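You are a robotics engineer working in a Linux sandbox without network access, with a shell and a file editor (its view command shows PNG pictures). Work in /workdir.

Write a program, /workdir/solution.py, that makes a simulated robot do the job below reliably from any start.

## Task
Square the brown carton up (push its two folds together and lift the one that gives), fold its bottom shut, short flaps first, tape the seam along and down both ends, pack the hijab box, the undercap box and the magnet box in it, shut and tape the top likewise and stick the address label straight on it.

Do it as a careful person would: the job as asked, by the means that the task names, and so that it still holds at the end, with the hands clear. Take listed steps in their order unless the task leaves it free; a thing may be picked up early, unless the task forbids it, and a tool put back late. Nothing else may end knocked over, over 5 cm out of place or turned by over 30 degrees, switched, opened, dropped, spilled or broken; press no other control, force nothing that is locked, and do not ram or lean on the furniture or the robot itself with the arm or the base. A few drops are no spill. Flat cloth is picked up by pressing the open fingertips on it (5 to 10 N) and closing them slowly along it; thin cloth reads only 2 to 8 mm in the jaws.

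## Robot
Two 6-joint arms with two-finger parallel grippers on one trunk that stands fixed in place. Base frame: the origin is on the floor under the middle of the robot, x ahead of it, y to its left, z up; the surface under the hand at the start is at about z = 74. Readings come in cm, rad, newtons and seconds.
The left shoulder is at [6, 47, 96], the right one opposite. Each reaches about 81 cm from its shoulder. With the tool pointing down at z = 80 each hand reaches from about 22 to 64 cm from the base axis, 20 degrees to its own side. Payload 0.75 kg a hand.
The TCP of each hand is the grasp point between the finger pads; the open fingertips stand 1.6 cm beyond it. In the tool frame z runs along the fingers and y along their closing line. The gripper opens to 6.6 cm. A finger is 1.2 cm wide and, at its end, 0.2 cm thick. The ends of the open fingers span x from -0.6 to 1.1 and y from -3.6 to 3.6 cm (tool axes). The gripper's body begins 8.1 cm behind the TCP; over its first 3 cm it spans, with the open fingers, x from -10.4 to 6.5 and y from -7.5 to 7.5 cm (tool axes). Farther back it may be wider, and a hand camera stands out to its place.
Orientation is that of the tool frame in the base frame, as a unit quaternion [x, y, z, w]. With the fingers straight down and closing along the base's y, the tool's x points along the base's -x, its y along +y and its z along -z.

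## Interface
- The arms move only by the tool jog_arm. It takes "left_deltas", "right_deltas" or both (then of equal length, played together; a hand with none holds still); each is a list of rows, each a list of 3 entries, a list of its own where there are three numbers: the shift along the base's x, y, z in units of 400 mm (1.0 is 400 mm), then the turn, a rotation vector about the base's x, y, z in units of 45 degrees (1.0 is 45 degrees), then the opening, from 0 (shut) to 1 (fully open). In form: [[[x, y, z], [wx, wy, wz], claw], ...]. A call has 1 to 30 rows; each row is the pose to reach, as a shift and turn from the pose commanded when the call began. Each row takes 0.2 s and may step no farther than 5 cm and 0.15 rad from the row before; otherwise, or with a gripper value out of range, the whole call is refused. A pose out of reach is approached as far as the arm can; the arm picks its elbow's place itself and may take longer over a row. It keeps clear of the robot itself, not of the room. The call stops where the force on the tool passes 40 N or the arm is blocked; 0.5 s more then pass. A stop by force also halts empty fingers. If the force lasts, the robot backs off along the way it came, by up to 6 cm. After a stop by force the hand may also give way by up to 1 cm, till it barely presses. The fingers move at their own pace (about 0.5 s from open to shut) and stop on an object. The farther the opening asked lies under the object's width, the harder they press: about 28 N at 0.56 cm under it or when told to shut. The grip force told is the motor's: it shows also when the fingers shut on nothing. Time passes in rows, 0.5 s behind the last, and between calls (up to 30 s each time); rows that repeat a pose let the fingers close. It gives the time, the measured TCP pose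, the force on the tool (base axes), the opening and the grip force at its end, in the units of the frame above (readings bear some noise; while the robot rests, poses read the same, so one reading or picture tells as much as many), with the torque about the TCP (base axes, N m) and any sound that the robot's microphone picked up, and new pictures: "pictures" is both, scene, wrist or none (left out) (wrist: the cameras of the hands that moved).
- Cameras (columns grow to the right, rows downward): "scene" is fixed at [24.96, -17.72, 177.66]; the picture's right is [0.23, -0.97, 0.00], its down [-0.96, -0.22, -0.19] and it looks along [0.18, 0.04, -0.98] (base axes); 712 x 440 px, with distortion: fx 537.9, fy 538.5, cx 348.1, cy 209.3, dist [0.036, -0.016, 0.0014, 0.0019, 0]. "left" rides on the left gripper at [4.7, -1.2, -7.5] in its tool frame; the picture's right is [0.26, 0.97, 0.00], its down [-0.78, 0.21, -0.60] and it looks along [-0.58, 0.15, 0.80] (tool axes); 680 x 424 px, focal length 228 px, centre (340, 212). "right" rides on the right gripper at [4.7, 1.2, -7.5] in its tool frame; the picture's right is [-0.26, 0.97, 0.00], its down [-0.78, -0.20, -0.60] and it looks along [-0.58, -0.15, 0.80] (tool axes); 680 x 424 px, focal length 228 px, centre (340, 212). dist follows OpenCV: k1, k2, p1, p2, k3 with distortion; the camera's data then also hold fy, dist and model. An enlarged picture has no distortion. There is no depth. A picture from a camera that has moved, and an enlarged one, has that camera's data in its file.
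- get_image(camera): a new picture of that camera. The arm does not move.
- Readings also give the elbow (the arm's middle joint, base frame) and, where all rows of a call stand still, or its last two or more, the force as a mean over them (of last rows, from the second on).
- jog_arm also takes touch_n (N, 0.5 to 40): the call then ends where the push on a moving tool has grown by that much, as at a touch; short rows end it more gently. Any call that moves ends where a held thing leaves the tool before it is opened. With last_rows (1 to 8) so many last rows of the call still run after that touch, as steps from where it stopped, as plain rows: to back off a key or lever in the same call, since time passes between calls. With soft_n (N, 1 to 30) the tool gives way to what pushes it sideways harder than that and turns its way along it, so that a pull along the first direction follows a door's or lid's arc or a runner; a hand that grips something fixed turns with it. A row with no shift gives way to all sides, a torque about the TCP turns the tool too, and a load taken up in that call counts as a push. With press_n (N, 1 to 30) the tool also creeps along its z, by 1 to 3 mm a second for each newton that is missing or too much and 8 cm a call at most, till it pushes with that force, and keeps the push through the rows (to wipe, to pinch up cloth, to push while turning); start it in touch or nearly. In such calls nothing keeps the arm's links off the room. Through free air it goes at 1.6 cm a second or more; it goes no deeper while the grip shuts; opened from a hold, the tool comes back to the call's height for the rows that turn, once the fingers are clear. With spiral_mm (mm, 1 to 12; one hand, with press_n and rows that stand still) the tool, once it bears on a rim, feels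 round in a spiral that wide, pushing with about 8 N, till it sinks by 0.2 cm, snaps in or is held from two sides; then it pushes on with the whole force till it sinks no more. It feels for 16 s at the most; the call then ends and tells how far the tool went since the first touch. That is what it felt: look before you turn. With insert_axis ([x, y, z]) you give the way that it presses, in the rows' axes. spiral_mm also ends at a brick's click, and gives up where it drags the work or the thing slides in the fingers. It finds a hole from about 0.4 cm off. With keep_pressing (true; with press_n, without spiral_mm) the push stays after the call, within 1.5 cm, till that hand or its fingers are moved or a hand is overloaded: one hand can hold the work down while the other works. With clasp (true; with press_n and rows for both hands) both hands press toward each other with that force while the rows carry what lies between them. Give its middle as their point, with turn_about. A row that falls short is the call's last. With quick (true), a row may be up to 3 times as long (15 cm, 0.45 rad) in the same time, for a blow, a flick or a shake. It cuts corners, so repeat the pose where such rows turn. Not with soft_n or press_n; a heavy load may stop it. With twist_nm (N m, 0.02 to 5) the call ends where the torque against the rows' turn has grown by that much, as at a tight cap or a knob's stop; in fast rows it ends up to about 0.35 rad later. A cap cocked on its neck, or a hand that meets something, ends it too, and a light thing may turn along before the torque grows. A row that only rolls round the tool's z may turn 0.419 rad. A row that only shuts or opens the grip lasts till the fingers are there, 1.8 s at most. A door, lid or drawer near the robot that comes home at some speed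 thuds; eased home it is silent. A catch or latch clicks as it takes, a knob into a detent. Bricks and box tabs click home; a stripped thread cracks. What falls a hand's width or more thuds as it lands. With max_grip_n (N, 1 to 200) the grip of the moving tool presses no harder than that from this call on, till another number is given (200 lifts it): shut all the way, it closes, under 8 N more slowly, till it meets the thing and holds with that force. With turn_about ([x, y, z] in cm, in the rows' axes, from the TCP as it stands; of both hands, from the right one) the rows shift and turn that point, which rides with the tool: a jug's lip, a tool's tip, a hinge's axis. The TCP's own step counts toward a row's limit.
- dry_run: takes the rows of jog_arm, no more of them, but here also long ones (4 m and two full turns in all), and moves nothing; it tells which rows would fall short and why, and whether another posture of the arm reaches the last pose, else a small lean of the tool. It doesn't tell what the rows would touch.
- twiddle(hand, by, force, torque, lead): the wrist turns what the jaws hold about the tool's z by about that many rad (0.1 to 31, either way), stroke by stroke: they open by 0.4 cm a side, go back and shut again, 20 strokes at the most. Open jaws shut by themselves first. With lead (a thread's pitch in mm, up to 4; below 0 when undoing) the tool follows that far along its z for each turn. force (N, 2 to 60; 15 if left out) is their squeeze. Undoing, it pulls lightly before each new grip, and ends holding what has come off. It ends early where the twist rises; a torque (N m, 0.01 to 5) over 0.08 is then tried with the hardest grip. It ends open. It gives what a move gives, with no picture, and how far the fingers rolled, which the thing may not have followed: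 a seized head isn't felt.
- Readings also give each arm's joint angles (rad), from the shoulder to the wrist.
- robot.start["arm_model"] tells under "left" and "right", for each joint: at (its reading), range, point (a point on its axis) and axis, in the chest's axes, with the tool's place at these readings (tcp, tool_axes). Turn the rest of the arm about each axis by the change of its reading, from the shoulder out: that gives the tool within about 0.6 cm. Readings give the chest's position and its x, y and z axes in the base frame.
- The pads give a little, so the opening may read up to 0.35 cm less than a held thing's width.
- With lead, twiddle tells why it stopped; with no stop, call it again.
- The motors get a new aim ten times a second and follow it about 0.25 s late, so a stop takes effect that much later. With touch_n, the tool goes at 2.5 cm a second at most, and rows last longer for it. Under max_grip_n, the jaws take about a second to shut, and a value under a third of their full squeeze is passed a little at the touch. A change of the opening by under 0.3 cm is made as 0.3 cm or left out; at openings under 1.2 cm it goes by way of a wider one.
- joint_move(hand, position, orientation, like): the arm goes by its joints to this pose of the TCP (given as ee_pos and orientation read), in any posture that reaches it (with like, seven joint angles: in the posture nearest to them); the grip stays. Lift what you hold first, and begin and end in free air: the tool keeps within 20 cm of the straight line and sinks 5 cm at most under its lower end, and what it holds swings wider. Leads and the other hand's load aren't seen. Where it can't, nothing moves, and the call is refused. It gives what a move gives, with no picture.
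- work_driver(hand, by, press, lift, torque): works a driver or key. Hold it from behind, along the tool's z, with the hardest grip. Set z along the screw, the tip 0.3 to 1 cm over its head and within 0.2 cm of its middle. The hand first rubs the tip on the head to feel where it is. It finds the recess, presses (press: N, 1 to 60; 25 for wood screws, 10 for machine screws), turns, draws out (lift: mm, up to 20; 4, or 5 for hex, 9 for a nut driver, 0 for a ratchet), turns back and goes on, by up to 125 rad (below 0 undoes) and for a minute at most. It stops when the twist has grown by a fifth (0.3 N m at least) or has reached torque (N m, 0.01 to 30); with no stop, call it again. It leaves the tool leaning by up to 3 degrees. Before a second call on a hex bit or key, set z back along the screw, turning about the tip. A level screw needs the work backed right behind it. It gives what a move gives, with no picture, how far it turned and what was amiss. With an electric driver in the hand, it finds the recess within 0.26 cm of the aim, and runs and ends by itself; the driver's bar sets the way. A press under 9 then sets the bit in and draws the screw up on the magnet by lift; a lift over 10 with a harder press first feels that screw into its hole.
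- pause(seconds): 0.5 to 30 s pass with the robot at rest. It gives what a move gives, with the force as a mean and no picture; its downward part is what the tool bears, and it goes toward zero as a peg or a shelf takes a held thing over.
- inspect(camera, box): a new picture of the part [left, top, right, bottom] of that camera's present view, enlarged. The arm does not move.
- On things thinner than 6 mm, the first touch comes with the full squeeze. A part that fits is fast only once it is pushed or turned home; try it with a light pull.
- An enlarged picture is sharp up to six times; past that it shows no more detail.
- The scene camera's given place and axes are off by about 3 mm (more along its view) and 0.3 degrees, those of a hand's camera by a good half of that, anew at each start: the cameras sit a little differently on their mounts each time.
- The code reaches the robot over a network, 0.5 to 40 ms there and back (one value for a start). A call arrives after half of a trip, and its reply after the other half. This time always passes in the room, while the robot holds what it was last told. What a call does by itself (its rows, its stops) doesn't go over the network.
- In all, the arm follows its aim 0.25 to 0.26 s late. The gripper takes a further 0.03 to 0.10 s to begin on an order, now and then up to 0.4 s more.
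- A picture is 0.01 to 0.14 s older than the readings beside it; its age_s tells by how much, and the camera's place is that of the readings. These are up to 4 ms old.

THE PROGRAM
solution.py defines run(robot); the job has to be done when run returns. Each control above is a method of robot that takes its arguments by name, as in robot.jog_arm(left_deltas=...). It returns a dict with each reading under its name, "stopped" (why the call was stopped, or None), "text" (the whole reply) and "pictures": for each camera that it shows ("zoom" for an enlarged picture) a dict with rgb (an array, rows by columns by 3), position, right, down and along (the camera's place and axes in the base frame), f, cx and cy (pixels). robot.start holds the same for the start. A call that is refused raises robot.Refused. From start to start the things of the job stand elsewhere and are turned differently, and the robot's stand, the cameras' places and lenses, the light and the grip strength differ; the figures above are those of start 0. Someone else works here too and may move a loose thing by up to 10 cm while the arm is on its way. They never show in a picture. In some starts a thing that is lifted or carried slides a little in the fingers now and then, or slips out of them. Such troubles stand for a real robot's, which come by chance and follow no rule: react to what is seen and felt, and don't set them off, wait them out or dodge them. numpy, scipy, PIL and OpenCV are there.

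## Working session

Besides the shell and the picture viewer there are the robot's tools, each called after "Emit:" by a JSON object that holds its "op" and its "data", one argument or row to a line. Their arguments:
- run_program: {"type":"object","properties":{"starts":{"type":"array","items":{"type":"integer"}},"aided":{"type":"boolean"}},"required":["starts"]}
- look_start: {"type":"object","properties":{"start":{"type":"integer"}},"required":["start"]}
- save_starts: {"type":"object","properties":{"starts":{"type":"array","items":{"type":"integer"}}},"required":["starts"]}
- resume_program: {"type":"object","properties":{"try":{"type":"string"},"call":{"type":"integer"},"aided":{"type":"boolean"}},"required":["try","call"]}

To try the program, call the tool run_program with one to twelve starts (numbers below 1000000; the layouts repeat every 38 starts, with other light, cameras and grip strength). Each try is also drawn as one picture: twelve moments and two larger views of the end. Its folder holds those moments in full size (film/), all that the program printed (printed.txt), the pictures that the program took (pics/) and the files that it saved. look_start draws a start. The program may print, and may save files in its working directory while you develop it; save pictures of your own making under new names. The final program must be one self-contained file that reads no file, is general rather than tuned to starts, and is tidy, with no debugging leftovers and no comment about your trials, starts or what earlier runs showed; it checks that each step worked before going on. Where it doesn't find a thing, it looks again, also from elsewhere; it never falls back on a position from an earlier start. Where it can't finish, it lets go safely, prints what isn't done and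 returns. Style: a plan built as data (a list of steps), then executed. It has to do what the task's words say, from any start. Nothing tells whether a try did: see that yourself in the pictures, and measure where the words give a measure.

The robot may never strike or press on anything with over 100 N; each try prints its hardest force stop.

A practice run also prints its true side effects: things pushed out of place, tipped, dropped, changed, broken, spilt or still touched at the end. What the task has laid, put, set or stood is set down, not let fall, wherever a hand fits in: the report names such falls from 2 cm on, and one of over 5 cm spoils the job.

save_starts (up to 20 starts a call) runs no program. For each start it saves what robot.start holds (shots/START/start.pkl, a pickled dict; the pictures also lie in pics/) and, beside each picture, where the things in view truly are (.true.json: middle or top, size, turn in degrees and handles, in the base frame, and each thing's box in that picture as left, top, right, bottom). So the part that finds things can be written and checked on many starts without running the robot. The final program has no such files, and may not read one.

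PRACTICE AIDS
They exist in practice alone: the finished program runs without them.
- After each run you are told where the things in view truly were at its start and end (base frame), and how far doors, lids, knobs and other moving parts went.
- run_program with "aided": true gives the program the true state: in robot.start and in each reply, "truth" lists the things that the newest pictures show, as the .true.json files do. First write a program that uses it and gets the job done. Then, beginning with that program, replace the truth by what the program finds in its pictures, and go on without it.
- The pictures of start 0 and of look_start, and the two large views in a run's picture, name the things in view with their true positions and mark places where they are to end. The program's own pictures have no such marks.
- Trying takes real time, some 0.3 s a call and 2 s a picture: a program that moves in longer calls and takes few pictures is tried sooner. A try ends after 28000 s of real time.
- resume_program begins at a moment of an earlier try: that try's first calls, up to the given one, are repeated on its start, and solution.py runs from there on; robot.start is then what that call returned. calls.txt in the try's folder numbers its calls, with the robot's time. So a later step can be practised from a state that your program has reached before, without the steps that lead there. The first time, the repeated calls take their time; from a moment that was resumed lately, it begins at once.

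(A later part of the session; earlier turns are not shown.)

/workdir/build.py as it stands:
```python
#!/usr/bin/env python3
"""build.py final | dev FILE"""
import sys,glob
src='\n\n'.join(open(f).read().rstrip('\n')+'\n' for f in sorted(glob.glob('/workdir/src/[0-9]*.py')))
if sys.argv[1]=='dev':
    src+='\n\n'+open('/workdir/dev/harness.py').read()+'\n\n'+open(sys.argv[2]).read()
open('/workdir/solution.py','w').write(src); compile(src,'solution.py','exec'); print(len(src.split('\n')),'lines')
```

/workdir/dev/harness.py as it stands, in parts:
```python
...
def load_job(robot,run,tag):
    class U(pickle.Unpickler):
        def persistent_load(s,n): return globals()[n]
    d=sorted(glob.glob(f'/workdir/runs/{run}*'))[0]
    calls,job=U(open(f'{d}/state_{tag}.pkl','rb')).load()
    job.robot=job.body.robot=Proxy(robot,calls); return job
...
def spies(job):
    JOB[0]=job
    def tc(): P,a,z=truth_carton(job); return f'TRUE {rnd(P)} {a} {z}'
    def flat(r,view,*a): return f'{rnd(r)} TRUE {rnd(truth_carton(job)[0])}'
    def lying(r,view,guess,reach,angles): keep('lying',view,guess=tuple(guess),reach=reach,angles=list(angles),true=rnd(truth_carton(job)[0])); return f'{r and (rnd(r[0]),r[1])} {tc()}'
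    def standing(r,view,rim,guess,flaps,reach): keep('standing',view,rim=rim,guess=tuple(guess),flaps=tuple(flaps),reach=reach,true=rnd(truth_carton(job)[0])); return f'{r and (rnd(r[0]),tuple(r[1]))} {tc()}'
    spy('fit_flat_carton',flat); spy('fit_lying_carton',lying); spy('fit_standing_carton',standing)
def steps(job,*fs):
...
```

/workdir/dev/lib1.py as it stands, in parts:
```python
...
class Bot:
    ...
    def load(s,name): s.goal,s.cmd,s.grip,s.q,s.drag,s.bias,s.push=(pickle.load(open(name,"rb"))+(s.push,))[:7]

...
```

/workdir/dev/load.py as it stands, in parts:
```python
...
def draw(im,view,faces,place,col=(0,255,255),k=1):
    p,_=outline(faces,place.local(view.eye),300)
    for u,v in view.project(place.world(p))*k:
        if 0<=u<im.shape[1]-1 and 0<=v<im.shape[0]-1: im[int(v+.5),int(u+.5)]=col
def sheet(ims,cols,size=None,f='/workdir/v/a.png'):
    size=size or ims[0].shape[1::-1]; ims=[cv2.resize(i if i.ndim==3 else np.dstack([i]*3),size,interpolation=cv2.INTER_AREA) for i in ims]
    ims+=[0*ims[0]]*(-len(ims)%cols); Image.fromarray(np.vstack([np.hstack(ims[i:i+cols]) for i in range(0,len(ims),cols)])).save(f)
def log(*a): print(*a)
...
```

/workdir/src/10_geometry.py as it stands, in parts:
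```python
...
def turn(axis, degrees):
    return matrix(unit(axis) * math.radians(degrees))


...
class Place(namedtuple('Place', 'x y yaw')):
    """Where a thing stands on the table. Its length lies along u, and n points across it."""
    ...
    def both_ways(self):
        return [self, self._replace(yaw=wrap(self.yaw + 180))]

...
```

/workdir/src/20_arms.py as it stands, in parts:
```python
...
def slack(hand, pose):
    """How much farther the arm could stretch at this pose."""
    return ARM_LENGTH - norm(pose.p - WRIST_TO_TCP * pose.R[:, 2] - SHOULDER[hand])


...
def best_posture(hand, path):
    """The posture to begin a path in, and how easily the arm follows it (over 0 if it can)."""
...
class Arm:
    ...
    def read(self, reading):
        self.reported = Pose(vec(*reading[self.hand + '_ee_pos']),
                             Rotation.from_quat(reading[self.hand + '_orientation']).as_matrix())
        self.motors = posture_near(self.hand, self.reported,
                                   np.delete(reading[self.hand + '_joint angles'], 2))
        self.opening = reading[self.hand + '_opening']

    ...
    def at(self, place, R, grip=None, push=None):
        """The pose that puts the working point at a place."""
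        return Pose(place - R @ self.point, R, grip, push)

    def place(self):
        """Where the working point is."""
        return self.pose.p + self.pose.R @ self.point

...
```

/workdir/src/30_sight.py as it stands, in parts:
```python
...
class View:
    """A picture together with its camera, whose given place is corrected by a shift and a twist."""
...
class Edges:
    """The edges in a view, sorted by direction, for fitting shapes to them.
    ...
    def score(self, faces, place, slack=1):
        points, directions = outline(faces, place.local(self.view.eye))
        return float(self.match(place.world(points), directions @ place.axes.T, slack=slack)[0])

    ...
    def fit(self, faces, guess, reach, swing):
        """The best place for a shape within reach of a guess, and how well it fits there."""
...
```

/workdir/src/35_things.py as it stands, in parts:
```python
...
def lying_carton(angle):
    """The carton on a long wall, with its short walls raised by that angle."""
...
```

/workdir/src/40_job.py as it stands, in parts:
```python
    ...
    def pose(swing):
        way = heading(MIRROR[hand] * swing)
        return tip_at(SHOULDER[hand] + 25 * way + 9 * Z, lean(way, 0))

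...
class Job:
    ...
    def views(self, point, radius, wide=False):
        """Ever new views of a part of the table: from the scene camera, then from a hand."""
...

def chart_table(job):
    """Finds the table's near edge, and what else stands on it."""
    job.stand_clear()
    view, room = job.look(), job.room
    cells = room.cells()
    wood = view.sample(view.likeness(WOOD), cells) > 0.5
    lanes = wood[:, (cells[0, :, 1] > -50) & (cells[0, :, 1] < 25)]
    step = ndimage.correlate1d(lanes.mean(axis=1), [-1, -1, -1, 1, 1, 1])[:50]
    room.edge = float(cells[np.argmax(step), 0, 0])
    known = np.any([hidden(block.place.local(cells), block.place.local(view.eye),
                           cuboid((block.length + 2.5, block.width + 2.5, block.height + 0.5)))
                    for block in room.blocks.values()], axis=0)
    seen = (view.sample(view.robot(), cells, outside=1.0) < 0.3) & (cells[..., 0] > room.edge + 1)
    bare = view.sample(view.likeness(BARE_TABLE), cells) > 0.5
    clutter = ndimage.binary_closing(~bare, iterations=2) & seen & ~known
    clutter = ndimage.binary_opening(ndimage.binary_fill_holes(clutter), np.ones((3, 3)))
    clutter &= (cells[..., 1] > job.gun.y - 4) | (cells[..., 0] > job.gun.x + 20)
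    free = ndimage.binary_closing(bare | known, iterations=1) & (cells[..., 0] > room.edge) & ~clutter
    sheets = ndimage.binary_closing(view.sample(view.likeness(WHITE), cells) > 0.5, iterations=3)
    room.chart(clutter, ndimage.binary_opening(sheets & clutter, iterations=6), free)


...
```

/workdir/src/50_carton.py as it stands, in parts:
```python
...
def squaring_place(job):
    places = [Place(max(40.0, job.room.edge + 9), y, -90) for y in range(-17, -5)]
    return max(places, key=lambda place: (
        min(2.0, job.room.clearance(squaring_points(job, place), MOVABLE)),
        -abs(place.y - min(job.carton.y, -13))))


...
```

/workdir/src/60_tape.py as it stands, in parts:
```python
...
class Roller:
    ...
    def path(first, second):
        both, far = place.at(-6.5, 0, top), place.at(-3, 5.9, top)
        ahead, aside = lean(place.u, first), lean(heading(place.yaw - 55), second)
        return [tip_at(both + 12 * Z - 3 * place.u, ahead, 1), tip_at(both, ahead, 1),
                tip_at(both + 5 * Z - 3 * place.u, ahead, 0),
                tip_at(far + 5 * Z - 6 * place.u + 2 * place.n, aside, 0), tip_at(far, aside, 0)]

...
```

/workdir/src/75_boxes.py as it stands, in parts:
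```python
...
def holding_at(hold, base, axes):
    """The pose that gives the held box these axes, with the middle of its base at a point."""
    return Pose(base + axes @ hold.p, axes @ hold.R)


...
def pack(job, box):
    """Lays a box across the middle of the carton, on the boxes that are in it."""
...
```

```bash
cd /workdir; cat src/60_tape.py src/70_parking.py src/75_boxes.py src/80_label.py
```

```text
# --------------------------------------------------------------------------------------------
# Taping
# --------------------------------------------------------------------------------------------

GUN_HOLD = Pose(vec(-3.4, -1.8, -0.3), lean(X, 7, 180))
GUN_WEIGHT = 4.5
GUN_EXTENT = np.array([(along, across, up) for up in (-GUN_MIDDLE, GUN_MIDDLE) for along, across in
                       ((-15.5, -1.8), (-9, -1.8), (0, 5), (8, 5.5), (16, 0), (16, -6.5), (8, -6.5))])
ROLLER_RADIUS = 1.2
TAIL = 5.0


def in_hand(points):
    """Points of the gun in the axes of the tool that holds it."""
    return (points - GUN_HOLD.p) @ GUN_HOLD.R


def gun_grasp(place):
    """The right hand on the lying gun's handle, turned a little if its wrist needs that."""
    def pose(twist):
        return Pose(place.world(GUN_HOLD.p + GUN_MIDDLE * Z), turn(Z, twist) @ place.axes @ GUN_HOLD.R)

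    return max(map(pose, (0, 3.5, -3.5, 7, -7)),
               key=lambda pose: min(0.0, best_posture('right', [moved(pose, 8 * Z), pose])[1]))


def holds_gun(job):
    return 1.5 < job.right.opening < 4.0


def take_gun(job):
    body, arm = job.body, job.right
    for _ in range(4):
        find_gun(job)
        grasp = gun_grasp(job.gun)
        body.reach(arm, moved(grasp, 14 * Z)._replace(grip=0.9), grasp)
        body.shift(arm, -7 * Z)
        body.settle(arm)
        seen = fit_gun(job.wrist_view(arm), job.gun, 2, 6)
        if seen and seen.near(job.gun, 1.5, 5, 360):
            grasp = gun_grasp(job.gun)
            body.go(arm, grasp, speed=1.5)
            body.settle(arm)
            body.go(arm, Pose(grip=0), hold=4, max_grip_n=200)
            arm.carry(in_hand(GUN_ROLLER), GUN_WEIGHT, in_hand(2 * X), in_hand(GUN_EXTENT))
            body.shift(arm, 4 * Z, speed=1, hold=3, may_stop=True)
            if holds_gun(job):
                body.shift(arm, 18 * Z - 6 * X, speed=2)
                return
            arm.empty()
            body.go(arm, Pose(grip=0.9), hold=3)
        body.shift(arm, 10 * Z)
    raise Trouble('the tape gun does not come up')


def put_gun_back(job):
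    body, arm, grasp = job.body, job.right, gun_grasp(job.gun)
    body.reach(arm, moved(grasp, 20 * Z - 6 * X), grasp)
    body.go(arm, moved(grasp, 4 * Z))
    body.settle(arm)
    arm.point = arm.centre
    for height in np.arange(2.4, -2, -0.6):
        body.go(arm, moved(grasp, height * Z), speed=0.7)
        if arm.lag()[2] < -0.5:
            break
    arm.empty()
    body.go(arm, arm.pose, Pose(grip=0.9), hold=2)
    body.go(arm, moved(arm.goal, -8 * arm.goal.R[:, 2]), moved(arm.goal, 20 * Z))


def roller_pose(place, point, tilt, push=ZERO):
    """The right hand's pose for the gun's roller at a point (carton axes), its top tilted ahead."""
    R = turn(place.n, -tilt) @ np.column_stack([-Z, place.u, -place.n]) @ GUN_HOLD.R
    return Pose(place.world(point) - R @ in_hand(GUN_ROLLER), R, 0, place.axes @ push)


def seam_path(place, top):
    """The roller's way up the right end, along the top and down the left end."""
    out = END + ROLLER_RADIUS
    return [roller_pose(place, vec(along, 0, top + up), tilt) for along, up, tilt in (
        (out + 4, 8, -25), (out + 3.5, -TAIL, -25), (out, -TAIL, -25), (out, 1.2, -25), (3, 1.2, 10),
        (-8.5, 1.2, 56), (-out, 0, 56), (-out, -TAIL, 56), (-out, -TAIL, 30), (-out - 2.5, 4, 35))]


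class Roller:
    """The gun's roller, feeling its way over the carton.

    Points are in the carton's axes, from the middle of its top.
    """

    def __init__(self, job, top):
        self.body, self.arm, self.place, self.top = job.body, job.right, job.carton, top
        self.error, self.point, self.tilt = ZERO, ZERO, 0

    def at(self):
        return self.place.local(self.arm.place()) - self.top * Z + self.error

    def force(self):
        return self.arm.force(free=self.place.n) @ self.place.axes

    def go(self, point, tilt, push=ZERO):
        self.point, self.tilt = point, tilt
        self.body.go(self.arm, roller_pose(self.place, point + self.top * Z - self.error, tilt, push),
                     speed=1.2, spin=0.06)

    def press(self, point, tilt, normal, tries=3, force=6.0):
        """Goes to a point on a face, and corrects its aim until it presses with that force."""
        for _ in range(tries):
            self.go(point, tilt, -force * normal)
            missing = force - self.force() @ normal
            give = self.arm.give(self.place.axes @ normal)
            self.error = self.error + np.clip(0.8 * missing * give, -1.5, 1.5) * normal
            self.arm.nudge(-0.5 * self.at()[1] * self.place.n)
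            if abs(missing) < 1.3:
                return

    def round_corner(self, way, normal, beyond, force=6.0):
        """Rolls on until it has dropped round the face's edge, and takes that spot as beyond."""
        level = self.at() @ normal
        for _ in range(12):
            self.go(self.point + 0.6 * way, self.tilt, -force * normal)
            if level - self.at() @ normal > 1.0 and self.force() @ normal < 2.8:
                self.error = self.error + (beyond - self.at()) * (1, 0, 1)
                return
        raise Trouble("the tape gun does not find the carton's edge")


def easiest(hand, options):
    """The first of these paths that an arm follows easily, or else the easiest."""
    return max(options, key=lambda path: min(0.05, best_posture(hand, path)[1]))


def holding_paths(place, top):
    """The left hand's ways onto both long flaps near their end, and from there onto the far one."""
    def path(first, second):
        both, far = place.at(-6.5, 0, top), place.at(-3, 5.9, top)
        ahead, aside = lean(place.u, first), lean(heading(place.yaw - 55), second)
        return [tip_at(both + 12 * Z - 3 * place.u, ahead, 1), tip_at(both, ahead, 1),
                tip_at(both + 5 * Z - 3 * place.u, ahead, 0),
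                tip_at(far + 5 * Z - 6 * place.u + 2 * place.n, aside, 0), tip_at(far, aside, 0)]

    return easiest('left', [path(*tilts) for tilts in ((45, 50), (30, 35), (30, 25), (20, 20))])


def press_down(job, arm, pose, force):
    job.body.go(arm, moved(pose, 1.5 * Z)._replace(push=-4 * Z), speed=1.5)
    job.body.go(arm, pose._replace(push=-force * Z), speed=1)


def run_tape(job):
    """Holds the long flaps shut and draws one strip up one end, along the seam and down the other."""
    body, left, right, top = job.body, job.left, job.right, job.rim + 0.2
    holding, path = holding_paths(job.carton, top), seam_path(job.carton, top)
    body.reach(left, *holding)
    body.go(left, moved(holding[1], 7.5 * Z))
    body.settle(left)
    press_down(job, left, holding[1], 10)
    body.reach(right, *path)
    roller, out = Roller(job, top), END + ROLLER_RADIUS
    body.go(right, path[1], speed=2.5)
    body.settle(right, times=2)
    roller.go(vec(out + 1, 0, -TAIL), -25)
    for up in (-TAIL, -3.5, -2):
        roller.press(vec(out, 0, up), -25, X)
    roller.round_corner(Z, X, vec(10, 0, ROLLER_RADIUS))
    for along, tilt in ((9.8, -25), (8, -15), (5.5, 0), (3, 10)):
        roller.press(vec(along, 0, ROLLER_RADIUS), tilt, Z)
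    body.go(left, moved(holding[1], Z)._replace(push=ZERO), *holding[2:4], moved(holding[4], 3 * Z))
    body.settle(left)
    press_down(job, left, holding[4], 10)
    for along, tilt in ((0, 25), (-3, 40), (-6, 52), (-8.5, 56)):
        roller.press(vec(along, 0, ROLLER_RADIUS), tilt, Z, tries=2)
    roller.round_corner(-X, Z, vec(-out, 0, -1.3))
    for up in (-1.5, -3.3, -TAIL):
        roller.press(vec(-out, 0, up), 56, -X)
    cut = False
    for tilt in (50, 43, 36, 29, 22):
        roller.press(roller.point, tilt, -X, tries=1)
        cut = 'snap' in body.heard
        if cut:
            break
    roller.go(roller.point, roller.tilt)
    roller.go(roller.point - 2.5 * X, roller.tilt)
    body.shift(right, 14 * Z, speed=2)
    body.go(left, moved(holding[4], Z)._replace(push=ZERO), moved(holding[3], 4 * Z))
    job.stand_clear(arms=[left])
    if not cut:
        raise Trouble('the tape is not cut')
# --------------------------------------------------------------------------------------------
# Making room: the boxes wait where they are out of the way and can be taken to be packed
# --------------------------------------------------------------------------------------------

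# How far the fingers are tilted along the box, and how far along it they hold it.
Grasp = namedtuple('Grasp', 'tilt along')
SPREAD = 34


def on_box(box, grasp, place=Place(0, 0, 0)):
    return Pose(place.at(grasp.along, 0, box.size[2] - 0.6), lean(place.u, grasp.tilt), 1)


def packing_grasp(box):
    """The grasp that keeps the hand's camera inside the wall when the box lies across the carton."""
    return Grasp(22, min(3.0, box.size[0] / 2 - 3.2))


def descent_points(pose):
    return np.vstack([outer_points(moved(pose, up * Z)) for up in (0, 5)])


def can_reach(job, pose, without, spare=0.4):
    """Whether the left hand can come down to a pose."""
    if slack('left', pose) < 3.5:
        return False
    points = descent_points(pose)
    return (job.room.clearance(points, without) > spare and points[:, 2].min() > TABLE + 0.2
            and best_posture('left', [moved(pose, 6 * Z), pose])[1] > -0.03)


def possible_grasps(job, box, place, without):
    """The grasps that take a box from a place, each with the way round that it goes with."""
    far = box.size[0] / 2 - 2.2
    for spare, tilt, along, way in itertools.product((1.0, 0.4), (0, 15, -15, 28, -28, 40), (0, -far, far),
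                                                     place.both_ways()):
        if can_reach(job, on_box(box, Grasp(tilt, along), way), without, spare):
            yield Grasp(tilt, along), way


def footprint(box):
    length, width, _ = box.size
    return grid((-length / 2, length / 2), (-width / 2, width / 2), 1, 1.4).reshape(-1, 3)


def drag_plan(job, box):
    """The shut fingers' pose on a box and a shift that brings it to where it can be grasped, or None."""
    start = job.boxes[box]
    home = bearing(SHOULDER['left'] - start.at())
    for length, turned in itertools.product((4, 7, 10, 13), (0, 30, -30, 60, -60, 90, -90, 130, -130)):
        shift = length * heading(home + turned)
        end = Place(*(start.at() + shift)[:2], start.yaw)
        swept = np.vstack([start.toward(end, share).world(footprint(box)) for share in (0.3, 0.6, 1)])
        if (job.room.clearance(swept, [box.name]) < 0.6 or job.room.elbow_room(swept).min() < 0.5
                or not any(possible_grasps(job, box, end, [box.name]))):
            continue
        for tilt, roll, swing in itertools.product((20, 35, 48), (0, 90, -90), (0, 20, -20)):
            pose = tip_at(start.at(up=box.size[2]), lean(-heading(home + swing), tilt, roll), 0)
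            if all(can_reach(job, moved(pose, share * shift), [box.name]) for share in (0, 0.5, 1)):
                return pose, shift
    return None


def open_carton(place):
    return Block(place, 2 * END, 2 * (SIDE + FLAP * sin_cos(SPREAD)[0]), UPRIGHT + FLAP)


def needed_points(job):
    """The low points that the carton and the hands take up until the boxes are packed."""
    points = [standing_points(job, job.standing)]
    if job.rim is None:
        slide = [job.carton.toward(job.squaring, share) for share in np.linspace(0, 1, 6)]
        points += [squaring_points(job, job.squaring)] + [flat_points(place) for place in slide]
    points = np.vstack(points)
    return points[points[:, 2] < TABLE + 4.8]


class Spots:
    """The places where a box could wait if it were the only one: its own first, then the roomiest."""

    def __init__(self, job, box):
        room, needed = job.room, spatial.cKDTree(needed_points(job)[:, :2])
        hold = on_box(box, packing_grasp(box))
        self.body, self.hand = Place(0, 0, 0).world(footprint(box)), descent_points(hold)
        self.places = np.array(job.boxes[box].both_ways() + list(itertools.product(
            np.arange(26.5, 58), np.arange(6, 42), range(0, 360, 15))))
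        self.spare = np.full(len(self.places), 1.0)
        self._need(4.0, [hold.p - WRIST_TO_TCP * hold.R[:, 2]],
                   lambda wrists: ARM_LENGTH - np.linalg.norm(wrists - SHOULDER['left'], axis=-1))
        self._need(0.5, self.body, room.elbow_room)
        self._need(0.7, self.body, partial(room.distances, without=MOVABLE))
        self._need(1.0, self.body, lambda points: needed.query(points[..., :2])[0])
        self._need(1.0, self.hand, partial(block_distance, open_carton(job.standing)))
        self._need(0.5, self.hand, partial(room.distances, without=MOVABLE))
        own = (self.places[:, :2] == job.boxes[box][:2]).all(axis=1)
        away = np.linalg.norm(self.places[:, :2] - job.standing[:2], axis=1)
        self.places = self.places[np.argsort(-(9 * own + self.spare + away / 100))]

    def _world(self, points):
        (x, y, z), (middle_x, middle_y, yaw) = np.transpose(points), self.places.T[..., None]
        sin, cos = np.sin(np.radians(yaw)), np.cos(np.radians(yaw))
        return np.stack(np.broadcast_arrays(middle_x + x * cos - y * sin, middle_y + x * sin + y * cos, z),
                        axis=-1)

    def _need(self, least, points, distance):
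        spare = np.minimum(self.spare, distance(self._world(points)).min(axis=1) - least)
        self.places, self.spare = self.places[spare > 0], spare[spare > 0]

    def clear_of(self, beside, under_hand):
        """Those that keep the box clear of some blocks, and the hand that takes it of others."""
        good = np.ones(len(self.places), bool)
        for blocks, points, least in ((beside, self.body, 1.2), (under_hand, self.hand, 0.7)):
            for block in blocks:
                good &= block_distance(block, self._world(points)).min(axis=1) > least
        return [Place(*place) for place in self.places[good]]


def parking_plan(job, spots, settled):
    """Moves that bring all boxes to spots where none blocks the hand's way to another, or None.

    settled holds the pose from which each box that already has its spot will be taken.
    """
    for box in [box for box in spots if box not in settled]:
        start, tried, order = job.boxes[box], [], BOXES.index(box)
        grasps = list(itertools.islice(possible_grasps(job, box, start, [box.name]), 6))
        hands = np.vstack([descent_points(settled[other]) for other in BOXES[:order] if other in settled]
                          + [ZERO])
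        for goal in spots[box].clear_of(
                [job.room.blocks[other.name] for other in job.boxes if other != box],
                [job.room.blocks[other.name] for other in BOXES[order:] if other in settled]):
            stays, hold = goal.near(start, 0.01, 0.01), on_box(box, packing_grasp(box), goal)
            if len(tried) == 7 or not (stays or grasps):
                break
            if (any(goal.near(place, 4, 35) for place in tried)
                    or block_distance(Block(goal, *box.size), hands).min() < 0.7
                    or best_posture('left', [moved(hold, 6 * Z), hold])[1] < 0.05):
                continue
            moves = ((box, grasp, way, end) for grasp, way in grasps for end in goal.both_ways()
                     if can_reach(job, on_box(box, grasp, end), [box.name]))
            moves = [] if stays else list(itertools.islice(moves, 1))
            if stays or moves:
                tried.append(goal)
                note_box(job, box, goal)
                rest = parking_plan(job, spots, {**settled, box: hold})
                note_box(job, box, start)
                if rest is not None:
                    return moves + rest
    return [] if len(settled) == len(spots) else None
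# --------------------------------------------------------------------------------------------
# Moving and packing the boxes
# --------------------------------------------------------------------------------------------

BOX_WEIGHT, BOX_GRIP = 1.0, 20
FLOOR = 0.35


def holds_box(job, box):
    return abs(job.left.opening - box.size[1] + 0.1) < 0.45


def look_closely(job, box, place):
    """The box's place as the left hand's camera sees it, if it is still about there."""
    seen = fit_box(job.wrist_view(job.left), box, place, 2, 8)
    return seen[0] if seen and seen[0].near(place, 1.6, 8) else None


def take_box(job, box, grasp, place):
    """Picks a box up. Gives the TCP's pose in the box's axes."""
    body, arm, pose = job.body, job.left, on_box(box, grasp, place)
    body.reach(arm, moved(pose, 7 * Z), pose)
    body.shift(arm, -2.5 * Z)
    body.settle(arm)
    place = look_closely(job, box, place)
    if not place:
        body.shift(arm, 5 * Z)
        raise Trouble(f'the {box.name} is no longer where it was')
    pose = on_box(box, grasp, place)
    body.go(arm, moved(pose, 3 * Z), speed=1)
    body.settle(arm)
    body.go(arm, pose, speed=1)
    if arm.lag()[2] < -0.9:
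        body.shift(arm, 7 * Z)
        raise Trouble(f'the fingers do not get round the {box.name}')
    body.go(arm, Pose(grip=0), hold=7, max_grip_n=BOX_GRIP)
    hold = Pose(place.local(arm.pose.p) * (1, 0, 1), on_box(box, grasp).R)
    corners = np.vstack(cuboid(box.size)[1:])
    arm.carry(-hold.p @ hold.R, BOX_WEIGHT, (box.size[2] / 2 * Z - hold.p) @ hold.R, (corners - hold.p) @ hold.R)
    del job.room.blocks[box.name]
    body.shift(arm, 7 * Z, speed=1.2, may_stop=True)
    if not holds_box(job, box):
        raise Trouble(f'the {box.name} does not come up')
    return hold


def hold_now(job, box, hold):
    """The TCP's pose in the axes of the held box, which may have slid between the fingers."""
    if not holds_box(job, box):
        raise Trouble(f'the {box.name} has slipped out of the fingers')
    (length, width, height), pose = box.size, job.left.pose
    axes, sideways = pose.R @ hold.R.T, turn(X, -90)
    view = job.wrist_view(job.left).seen_from(pose.p + axes @ (height / 2 * Z - hold.p), axes @ sideways.T)
    slid, score = Edges(view, box.colour).fit(cuboid((length, height, width), -width / 2), Place(0, 0, 0), 1.5, 12)
    if score < 0.3:
        return hold
    back = sideways @ slid.axes.T @ sideways.T
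    return Pose(back @ (hold.p - vec(slid.x, 0, height / 2 + slid.y)) + height / 2 * Z, back @ hold.R)


def holding_at(hold, base, axes):
    """The pose that gives the held box these axes, with the middle of its base at a point."""
    return Pose(base + axes @ hold.p, axes @ hold.R)


def let_go(job):
    job.left.empty()
    job.body.go(job.left, job.left.pose, Pose(grip=1), hold=4)


def move_box(job, box, grasp, start, goal):
    body, arm = job.body, job.left
    hold = take_box(job, box, grasp, start)
    pose = holding_at(hold, goal.at(), goal.axes)
    body.reach(arm, moved(pose, 7 * Z), pose)
    pose = holding_at(hold_now(job, box, hold), goal.at(), goal.axes)
    body.go(arm, moved(pose, 5 * Z))
    body.settle(arm)
    body.go(arm, moved(pose, -0.5 * Z), speed=1)
    let_go(job)
    note_box(job, box, goal)
    body.shift(arm, 8 * Z, speed=2)


def drag_box(job, box, pose, shift):
    body, arm = job.body, job.left
    body.reach(arm, moved(pose, 6 * Z), pose, moved(pose, shift))
    body.go(arm, moved(pose, 3 * Z))
    body.settle(arm)
    if look_closely(job, box, job.boxes[box]):
        body.go(arm, pose, pose._replace(push=-5 * Z), speed=1)
        body.go(arm, moved(pose, shift)._replace(push=-5 * Z + 2 * unit(shift)), speed=0.8)
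    body.go(arm, Pose(push=ZERO), Pose(arm.goal.p + 7 * Z), speed=2)


def make_room(job):
    """Brings the boxes out of the way of the work on the carton, and within reach to be packed."""
    for _ in range(7):
        find_boxes(job)
        stuck = [box for box, place in job.boxes.items()
                 if not any(possible_grasps(job, box, place, MOVABLE[1:]))]
        drags = [(box, *drag) for box in stuck for drag in [drag_plan(job, box)] if drag]
        if drags:
            drag_box(job, *drags[0])
            continue
        moves = choose_parking(job, [box for box in job.boxes if box not in stuck])
        for move in moves:
            move_box(job, *move)
        if not stuck:
            return
        if not moves:
            break
    raise Trouble('a box is out of reach')


def choose_parking(job, boxes):
    for job.standing in [job.carton] if job.rim else standing_places(job):
        moves = parking_plan(job, {box: Spots(job, box) for box in boxes}, {})
        if moves is not None:
            return moves
    raise Trouble('there is no room for the boxes beside the carton')


def packing_path(job, box, hold, level):
    """The held box's way down into the middle of the carton, where it lies across it.

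    The hand leans as far as it must to reach, so that the box lands on its near lower edge.
    """
    place, half = job.carton, box.size[1] / 2

    def pose(way, up):
        for angle in range(0, 41):
            axes = turn(-place.n, angle) @ way.axes
            edge = place.at(-half + 0.22 * min(max(angle - 17, 0), up * 3), 0, level + up)
            leaning = holding_at(hold, edge + half * turn(-place.n, angle) @ place.u, axes)
            if slack('left', leaning) > 3.8:
                break
        return leaning

    ways = place._replace(yaw=place.yaw - 90).both_ways()
    return easiest('left', [[pose(way, up) for up in np.linspace(20 - level, 0, 9)] for way in ways])


def pack(job, box):
    """Lays a box across the middle of the carton, on the boxes that are in it."""
    body, arm, grasp = job.body, job.left, packing_grasp(box)
    level = FLOOR + sum(other.size[2] for other in BOXES if other not in job.boxes)
    find_carton(job)
    for _ in range(2):
        find_box(job, box)
        ways = [way for way in job.boxes[box].both_ways()
                if can_reach(job, on_box(box, grasp, way), [box.name], 0.1)]
        if ways:
            break
        make_room(job)
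    else:
        raise Trouble(f'the hand cannot take the {box.name} to pack it')
    hold = take_box(job, box, grasp, ways[0])
    body.reach(arm, *packing_path(job, box, hold, level))
    path = packing_path(job, box, hold_now(job, box, hold), level)
    body.go(arm, *path[:3], speed=1.5)
    body.settle(arm, times=2)
    body.go(arm, *path[3:], moved(path[-1], -0.4 * Z), speed=0.8)
    let_go(job)
    del job.boxes[box]
    body.go(arm, *path[-2::-1], speed=1.5)
# --------------------------------------------------------------------------------------------
# The label
# --------------------------------------------------------------------------------------------

LABEL_HOLD = 1.6


def take_label(job):
    """Pinches the label's free end and peels it off its feeder."""
    body, arm = job.body, job.left
    find_label(job)
    label, R = job.label, lean(job.label.u, 68, -90)

    def at(along, up=0.0, grip=None):
        return tip_at(label.at(along - LABEL_SIZE[0] / 2, 0, FEEDER_HEIGHT + up), R, grip)

    body.reach(arm, at(-4, 7, 0.5), at(LABEL_HOLD))
    body.go(arm, at(-2.5))
    body.settle(arm)
    body.go(arm, at(LABEL_HOLD), speed=1)
    body.settle(arm)
    body.go(arm, Pose(grip=0), hold=5, max_grip_n=200)
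    body.go(arm, at(LABEL_HOLD, 1.5), at(LABEL_HOLD - 1, 6.5), at(LABEL_HOLD - 8, 13.5), speed=1)
```

```bash
cd /workdir; git add -A src dev/*.py build.py lg >/dev/null 2>&1; git commit -qm "wip" ; python - <<'E'
import re
p='src/75_boxes.py'; s=open(p).read()
old=s[s.index("    def pose(way, up):"):s.index("def pack(job, box):")]
new='''    def pose(way, up):
        for angle in range(0, 41):
            axes = turn(-place.n, angle) @ way.axes
            edge = place.at(-half + 0.22 * min(max(angle - 17, 0), up * 3), 0, level + up)
            leaning = holding_at(hold, edge + half * turn(-place.n, angle) @ place.u, axes)
            if slack('left', leaning) > 3.6:
                break
        return leaning

    paths = [[pose(way, up) for up in np.linspace(20 - level, 0, 9)]
             for way in place._replace(yaw=place.yaw - 90).both_ways()]
    paths.sort(key=lambda path: abs(path[-1].R[:, 2] @ place.u))
    return max(paths, key=lambda path: min(-0.02, best_posture('left', path)[1]))


'''
s=s.replace(old,new); open(p,'w').write(s)
p='src/40_job.py'; s=open(p).read()
s=s.replace("    chart_table(job)\n","    chart_table(job)\n    job.squaring = squaring_place(job)\n") if 'job.squaring = squaring_place' not in s else s
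open(p,'w').write(s)
E
cat > dev/r5.py <<'E'
def run(robot):
    job=load_job(robot,'072','57'); spies(job); job.squaring=squaring_place(job); job.standing=None
    log(job.squaring, job.boxes, job.carton)
    steps(job,make_room,square_up,stand_bottom_up,fold_short_flaps,fold_long_flaps)
    log(job.standing)
E
python build.py dev dev/r5.py; cat dev/load.py; cat lg
```

```text
2272 lines
import glob,pickle,json,sys
import numpy as np
np.set_printoptions(precision=2, suppress=True, linewidth=160)
for _f in sorted(glob.glob('/workdir/src/[0-9]*.py')): exec(compile(open(_f).read(),_f,'exec'))
from PIL import Image
sys.path.insert(0,'/workdir/dev')
from layouts import get,things
def start(s): return pickle.load(open(f'/workdir/shots/{s}/start.pkl','rb'))
def pic(f):
    c=json.load(open(f[:-4]+'.json')); c['rgb']=np.array(Image.open(f).convert('RGB')); return c
def draw(im,view,faces,place,col=(0,255,255),k=1):
    p,_=outline(faces,place.local(view.eye),300)
    for u,v in view.project(place.world(p))*k:
        if 0<=u<im.shape[1]-1 and 0<=v<im.shape[0]-1: im[int(v+.5),int(u+.5)]=col
def sheet(ims,cols,size=None,f='/workdir/v/a.png'):
    size=size or ims[0].shape[1::-1]; ims=[cv2.resize(i if i.ndim==3 else np.dstack([i]*3),size,interpolation=cv2.INTER_AREA) for i in ims]
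    ims+=[0*ims[0]]*(-len(ims)%cols); Image.fromarray(np.vstack([np.hstack(ims[i:i+cols]) for i in range(0,len(ims),cols)])).save(f)
def log(*a): print(*a)
def tucked():
    o={}
    for d in sorted(glob.glob('/workdir/runs/06[79]*')+glob.glob('/workdir/runs/070*')):
        o[int(d.split('start')[1])]=sorted(glob.glob(d+'/pics/*scene.png'))[1]
    return o
def ortho(v,pts): return np.dstack([v.sample(v.rgb[...,k].astype(np.float32),pts) for k in range(3)]).astype(np.uint8)[::-1,::-1]
#!/bin/bash
# lg [run-prefix] : log of the newest (or named) run
d=$(ls -d /workdir/runs/${1:-}* | tail -1); echo $d; cat $d/log.txt | grep -v "^== saved" | cut -c1-${2:-230}bash: git: command not found
```

Emit:
{"op": "resume_program", "data": {
  "try": "072_start22",
  "call": 57,
  "aided": true
}}

```text
start 22: the program ran to its end; ended at 243 s after 78 calls; force stops 0; side effects: none; picture: runs/080_start22/film.png
truly, at the start (base frame, cm): brown carton middle [38.6, -7.2, 74.2], turned -85.0 degrees; hijab box middle [48.9, 30.0, 75.9], turned -92.0 degrees; brown carton inside top [34.2, -7.5, 81.8], turned -85.0 degrees; undercap box middle [47.6, 11.6, 75.7], turned 17.0 degrees; magnet box middle [34.1, 22.8, 75.3], turned -104.0 degrees; address label middle [60.0, 24.3, 81.5], turned -60.0 degrees; rung bracket middle [38.3, 40.5, 76.1], turned -90.0 degrees; brown carton left bottom flap middle [29.9, -4.4, 74.8], turned to 0.0 degrees (shut 90.0, open 0.0); brown carton front bottom flap middle [29.8, -7.9, 74.2], turned to 0.0 degrees (shut 90.0, open 0.0); rung bracket middle [44.1, 40.5, 76.1], turned -86.0 degrees; brown carton left wall middle [38.4, -3.7, 74.8], turned to 2.0 degrees (shut 90.0, open 0.0); rung bracket middle [32.5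, 40.5, 76.1], turned -94.0 degrees; rung bracket middle [49.9, 40.5, 76.1], turned -94.0 degrees; brown carton back bottom flap middle [31.0, -22.8, 75.1], turned to 0.0 degrees (shut 90.0, open 0.0); brown carton back wall middle [39.9, -22.1, 75.1], turned to 178.0 degrees (shut 90.0, open 0.0); rung middle [46.5, 45.7, 75.9], turned 0.0 degrees
truly, at the end (base frame, cm): brown carton middle [41.2, -13.1, 74.2], turned -86.0 degrees; hijab box middle [49.7, 34.2, 75.9], turned -163.0 degrees; undercap box middle [33.8, 34.2, 75.7], turned 47.0 degrees; magnet box middle [34.1, 22.8, 75.3], turned -104.0 degrees; address label middle [60.0, 24.3, 81.5], turned -60.0 degrees; brown carton right bottom flap middle [33.4, -24.5, 81.8], turned to 0.0 degrees (shut 90.0, open 0.0); brown carton back bottom flap middle [32.3, -13.0, 89.5], turned to 0.0 degrees (shut 90.0, open 0.0); brown carton right wall middle [41.9, -23.9, 81.9], turned to 92.6 degrees (shut 90.0, open 0.0); rung bracket middle [32.5, 40.5, 76.1], turned -94.0 degrees; brown carton back wall middle [41.2, -12.4, 89.5], turned to 87.4 degrees (shut 90.0, open 0.0); rung bracket middle [38.3, 40.5, 76.1], turned -90.0 degrees; rung bracket middle [44.1, 40.5, 76.1], turned -86.0 degrees; brown carton right top flap middle [50.4, -23.4, 81.8], turned to 0.0 degrees (shut 90.0, open 0.0); rung middle [46.5, 45.7, 75.9], turned 0.0 degrees; brown carton back top flap middle [50.0, -11.9, 89.5], turned to 0.0 degrees (shut 90.0, open 0.0); rung bracket middle [49.9, 40.5, 76.1], turned -94.0 degrees
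truly, parts that move: brown carton left bottom flap turns from 90 (shut) to 0 (open) degrees: 0 at the start, 0 to 0 on the way, -0 at the end; brown carton front bottom flap turns from 90 (shut) to 0 (open) degrees: 0 at the start, 0 to 0.8 on the way, 0.8 at the end; brown carton left wall turns from 90 (shut) to 0 (open) degrees: 2 at the start, 2 to 135 on the way, 92.7 at the end; brown carton back bottom flap turns from 90 (shut) to 0 (open) degrees: 0 at the start, 0 to 0 on the way, 0 at the end; brown carton back wall turns from 90 (shut) to 0 (open) degrees: 178 at the start, 45 to 178 on the way, 87.4 at the end; brown carton right bottom flap turns from 90 (shut) to 0 (open) degrees: -0 at the start, -0 to -0 on the way, 0 at the end; brown carton left top flap turns from 90 (shut) to 0 (open) degrees: 0 at the start, 0 to 0 on the way, -0 at the end; brown carton front top flap turns from 90 (shut) to 0 (open) degrees: 0 at the start, 0 to 0.4 on the way, 0.4 at the end
FAILED square_up Trouble('the carton does not stay square')
```

```bash
cd /workdir; ./lg; cp -r src src_bak1
```

```text
/workdir/runs/080_start22
Place(x=40.0, y=-13, yaw=-90) {Box(name='hijab box', size=(13.5, 5.5, 3.8), colour=Colour(hue=0, spread=27, depth=(0.11, 0.7), light=(-1.2, 1.0), pale=True)): Place(x=np.float64(49.10479765395894), y=np.float64(29.929536656891496)
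>> make_room call 57 t=88
>> square_up call 95 t=146
   fit_flat_carton [38.8, -7.4, -85.5] TRUE [38.6, -7.2, -85.0] 4.8s
   fit_flat_carton [39.0, -7.5, -86.5] TRUE [38.6, -7.2, -85.0] 0.4s
   fit_flat_carton [40.4, -11.9, -90.2] TRUE [40.0, -11.8, -90.0] 5.8s
   fit_flat_carton [40.3, -12.0, -91.0] TRUE [40.0, -11.8, -90.0] 0.4s
   fit_lying_carton ([41.0, -11.5, -88.0], 54) TRUE [40.8, -10.9, -87.0] {'lw': 50, 'bw': 130, 'lbf': 0, 'rbf': 0, 'ltf': 0, 'bbf': 0, 'btf': 0, 'fbf': 0, 'ftf': 0} (74.3, 1) 0.9s
   fit_lying_carton ([41.8, -17.1, -86.1], 108) TRUE [41.2, -13.1, -86.0] {'rbf': 0, 'bbf': 0, 'rw': 93, 'bw': 87, 'rtf': 0, 'btf': 0} (74.2, 0) 2.2s
Traceback (most recent call last):
  File "solution.py", line 2251, in steps
    try: f(job)
         ~^^^^^
  File "solution.py", line 1472, in square_up
    raise Trouble('the carton does not stay square')
<run_path>.Trouble: the carton does not stay square

Place(x=38, y=-4, yaw=-53.4)
```

View /workdir/runs/080_start22/film.png

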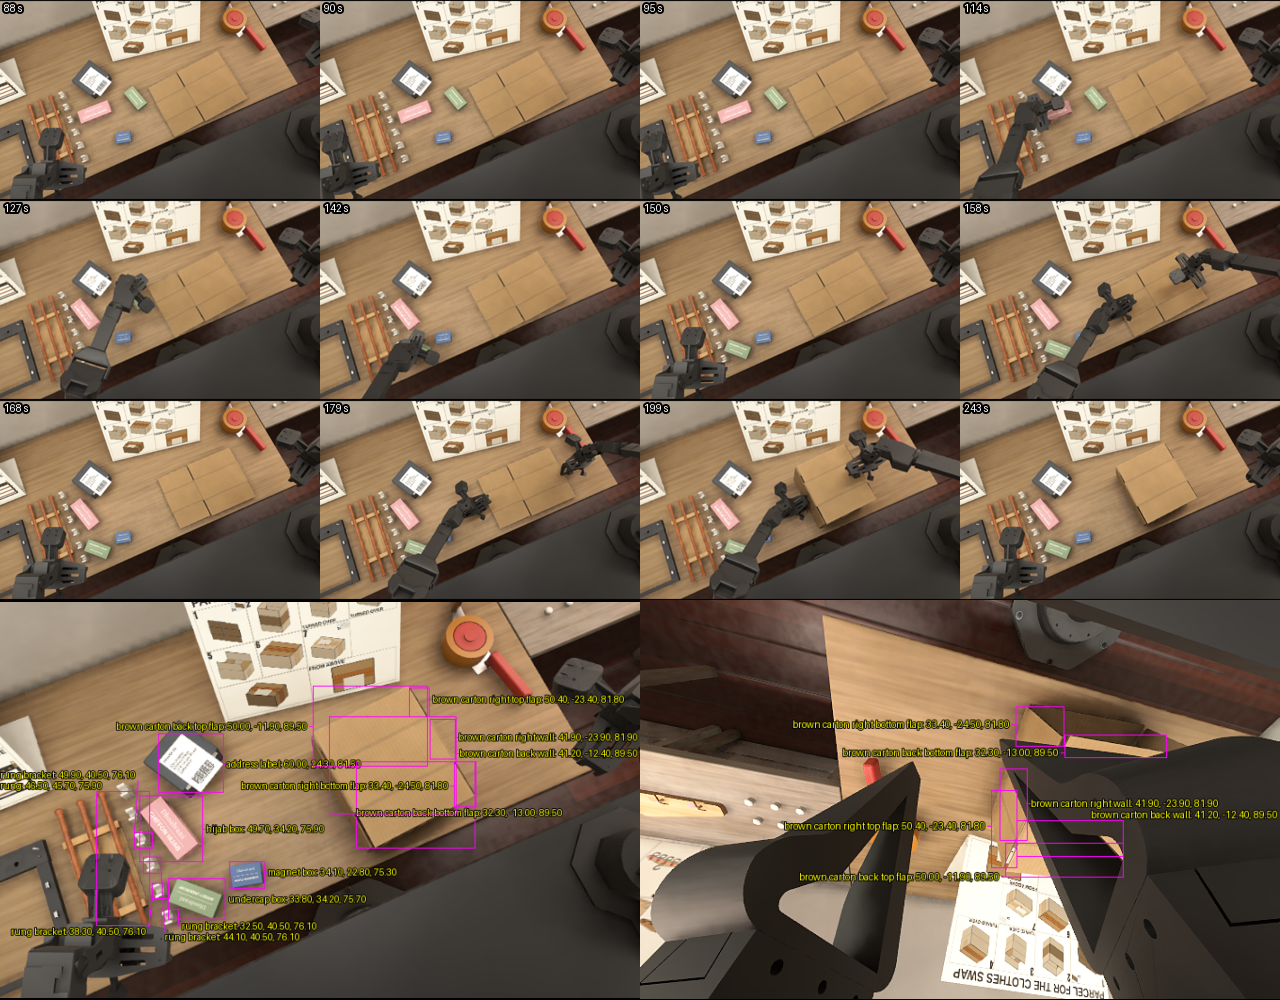

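```bash
cd /workdir; ls runs/*/views/ | head -60; cat > dev/views.py <<'E'
exec(open('/workdir/dev/load.py').read())
def loadview(f):
    d=pickle.load(open(f,'rb'))
    p=dict(position=d['eye'],right=d['axes'][0],down=d['axes'][1],along=d['axes'][2],f=d['focal'][0],fy=d['focal'][1],cx=d['centre'][0],cy=d['centre'][1],dist=d['lens'],rgb=d['rgb'])
    return View(p,balance=d['balance']),d
E
cat > dev/t40.py <<'E'
exec(open('/workdir/dev/views.py').read())
v,d=loadview(sorted(glob.glob('runs/080*/views/*lying*'))[-1])
a=v.rgb.copy(); b=v.rgb.copy()
draw(a,v,lying_carton(108),Place(41.8,-17.1,-86.1)); draw(b,v,lying_carton(93),Place(41.4,-13.1,-86))
e=Edges(v)
print(e.score(lying_carton(108),Place(41.8,-17.1,-86.1)),e.fit(lying_carton(93),Place(41.2,-13.1,-86),1,3))
sheet([v.rgb,a,b,(e.maps[0].max(0)*255).astype(np.uint8)],2)
E
python dev/t40.py
```

```text
runs/073_start22/views/:
0083_lying.pkl
0090_lying.pkl

runs/074_start22/views/:
0091_lying.pkl
0103_lying.pkl

runs/075_start22/views/:
0092_lying.pkl

runs/076_start22/views/:
0082_lying.pkl

runs/077_start22/views/:
0081_lying.pkl
0099_lying.pkl
0115_standing.pkl
0125_standing.pkl

runs/080_start22/views/:
0125_lying.pkl
0135_lying.pkl
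0.655849039554596 (Place(x=np.float64(41.504000000000005), y=np.float64(-13.036), yaw=np.float64(-86.37055182786659)), 0.6236263513565063)
```

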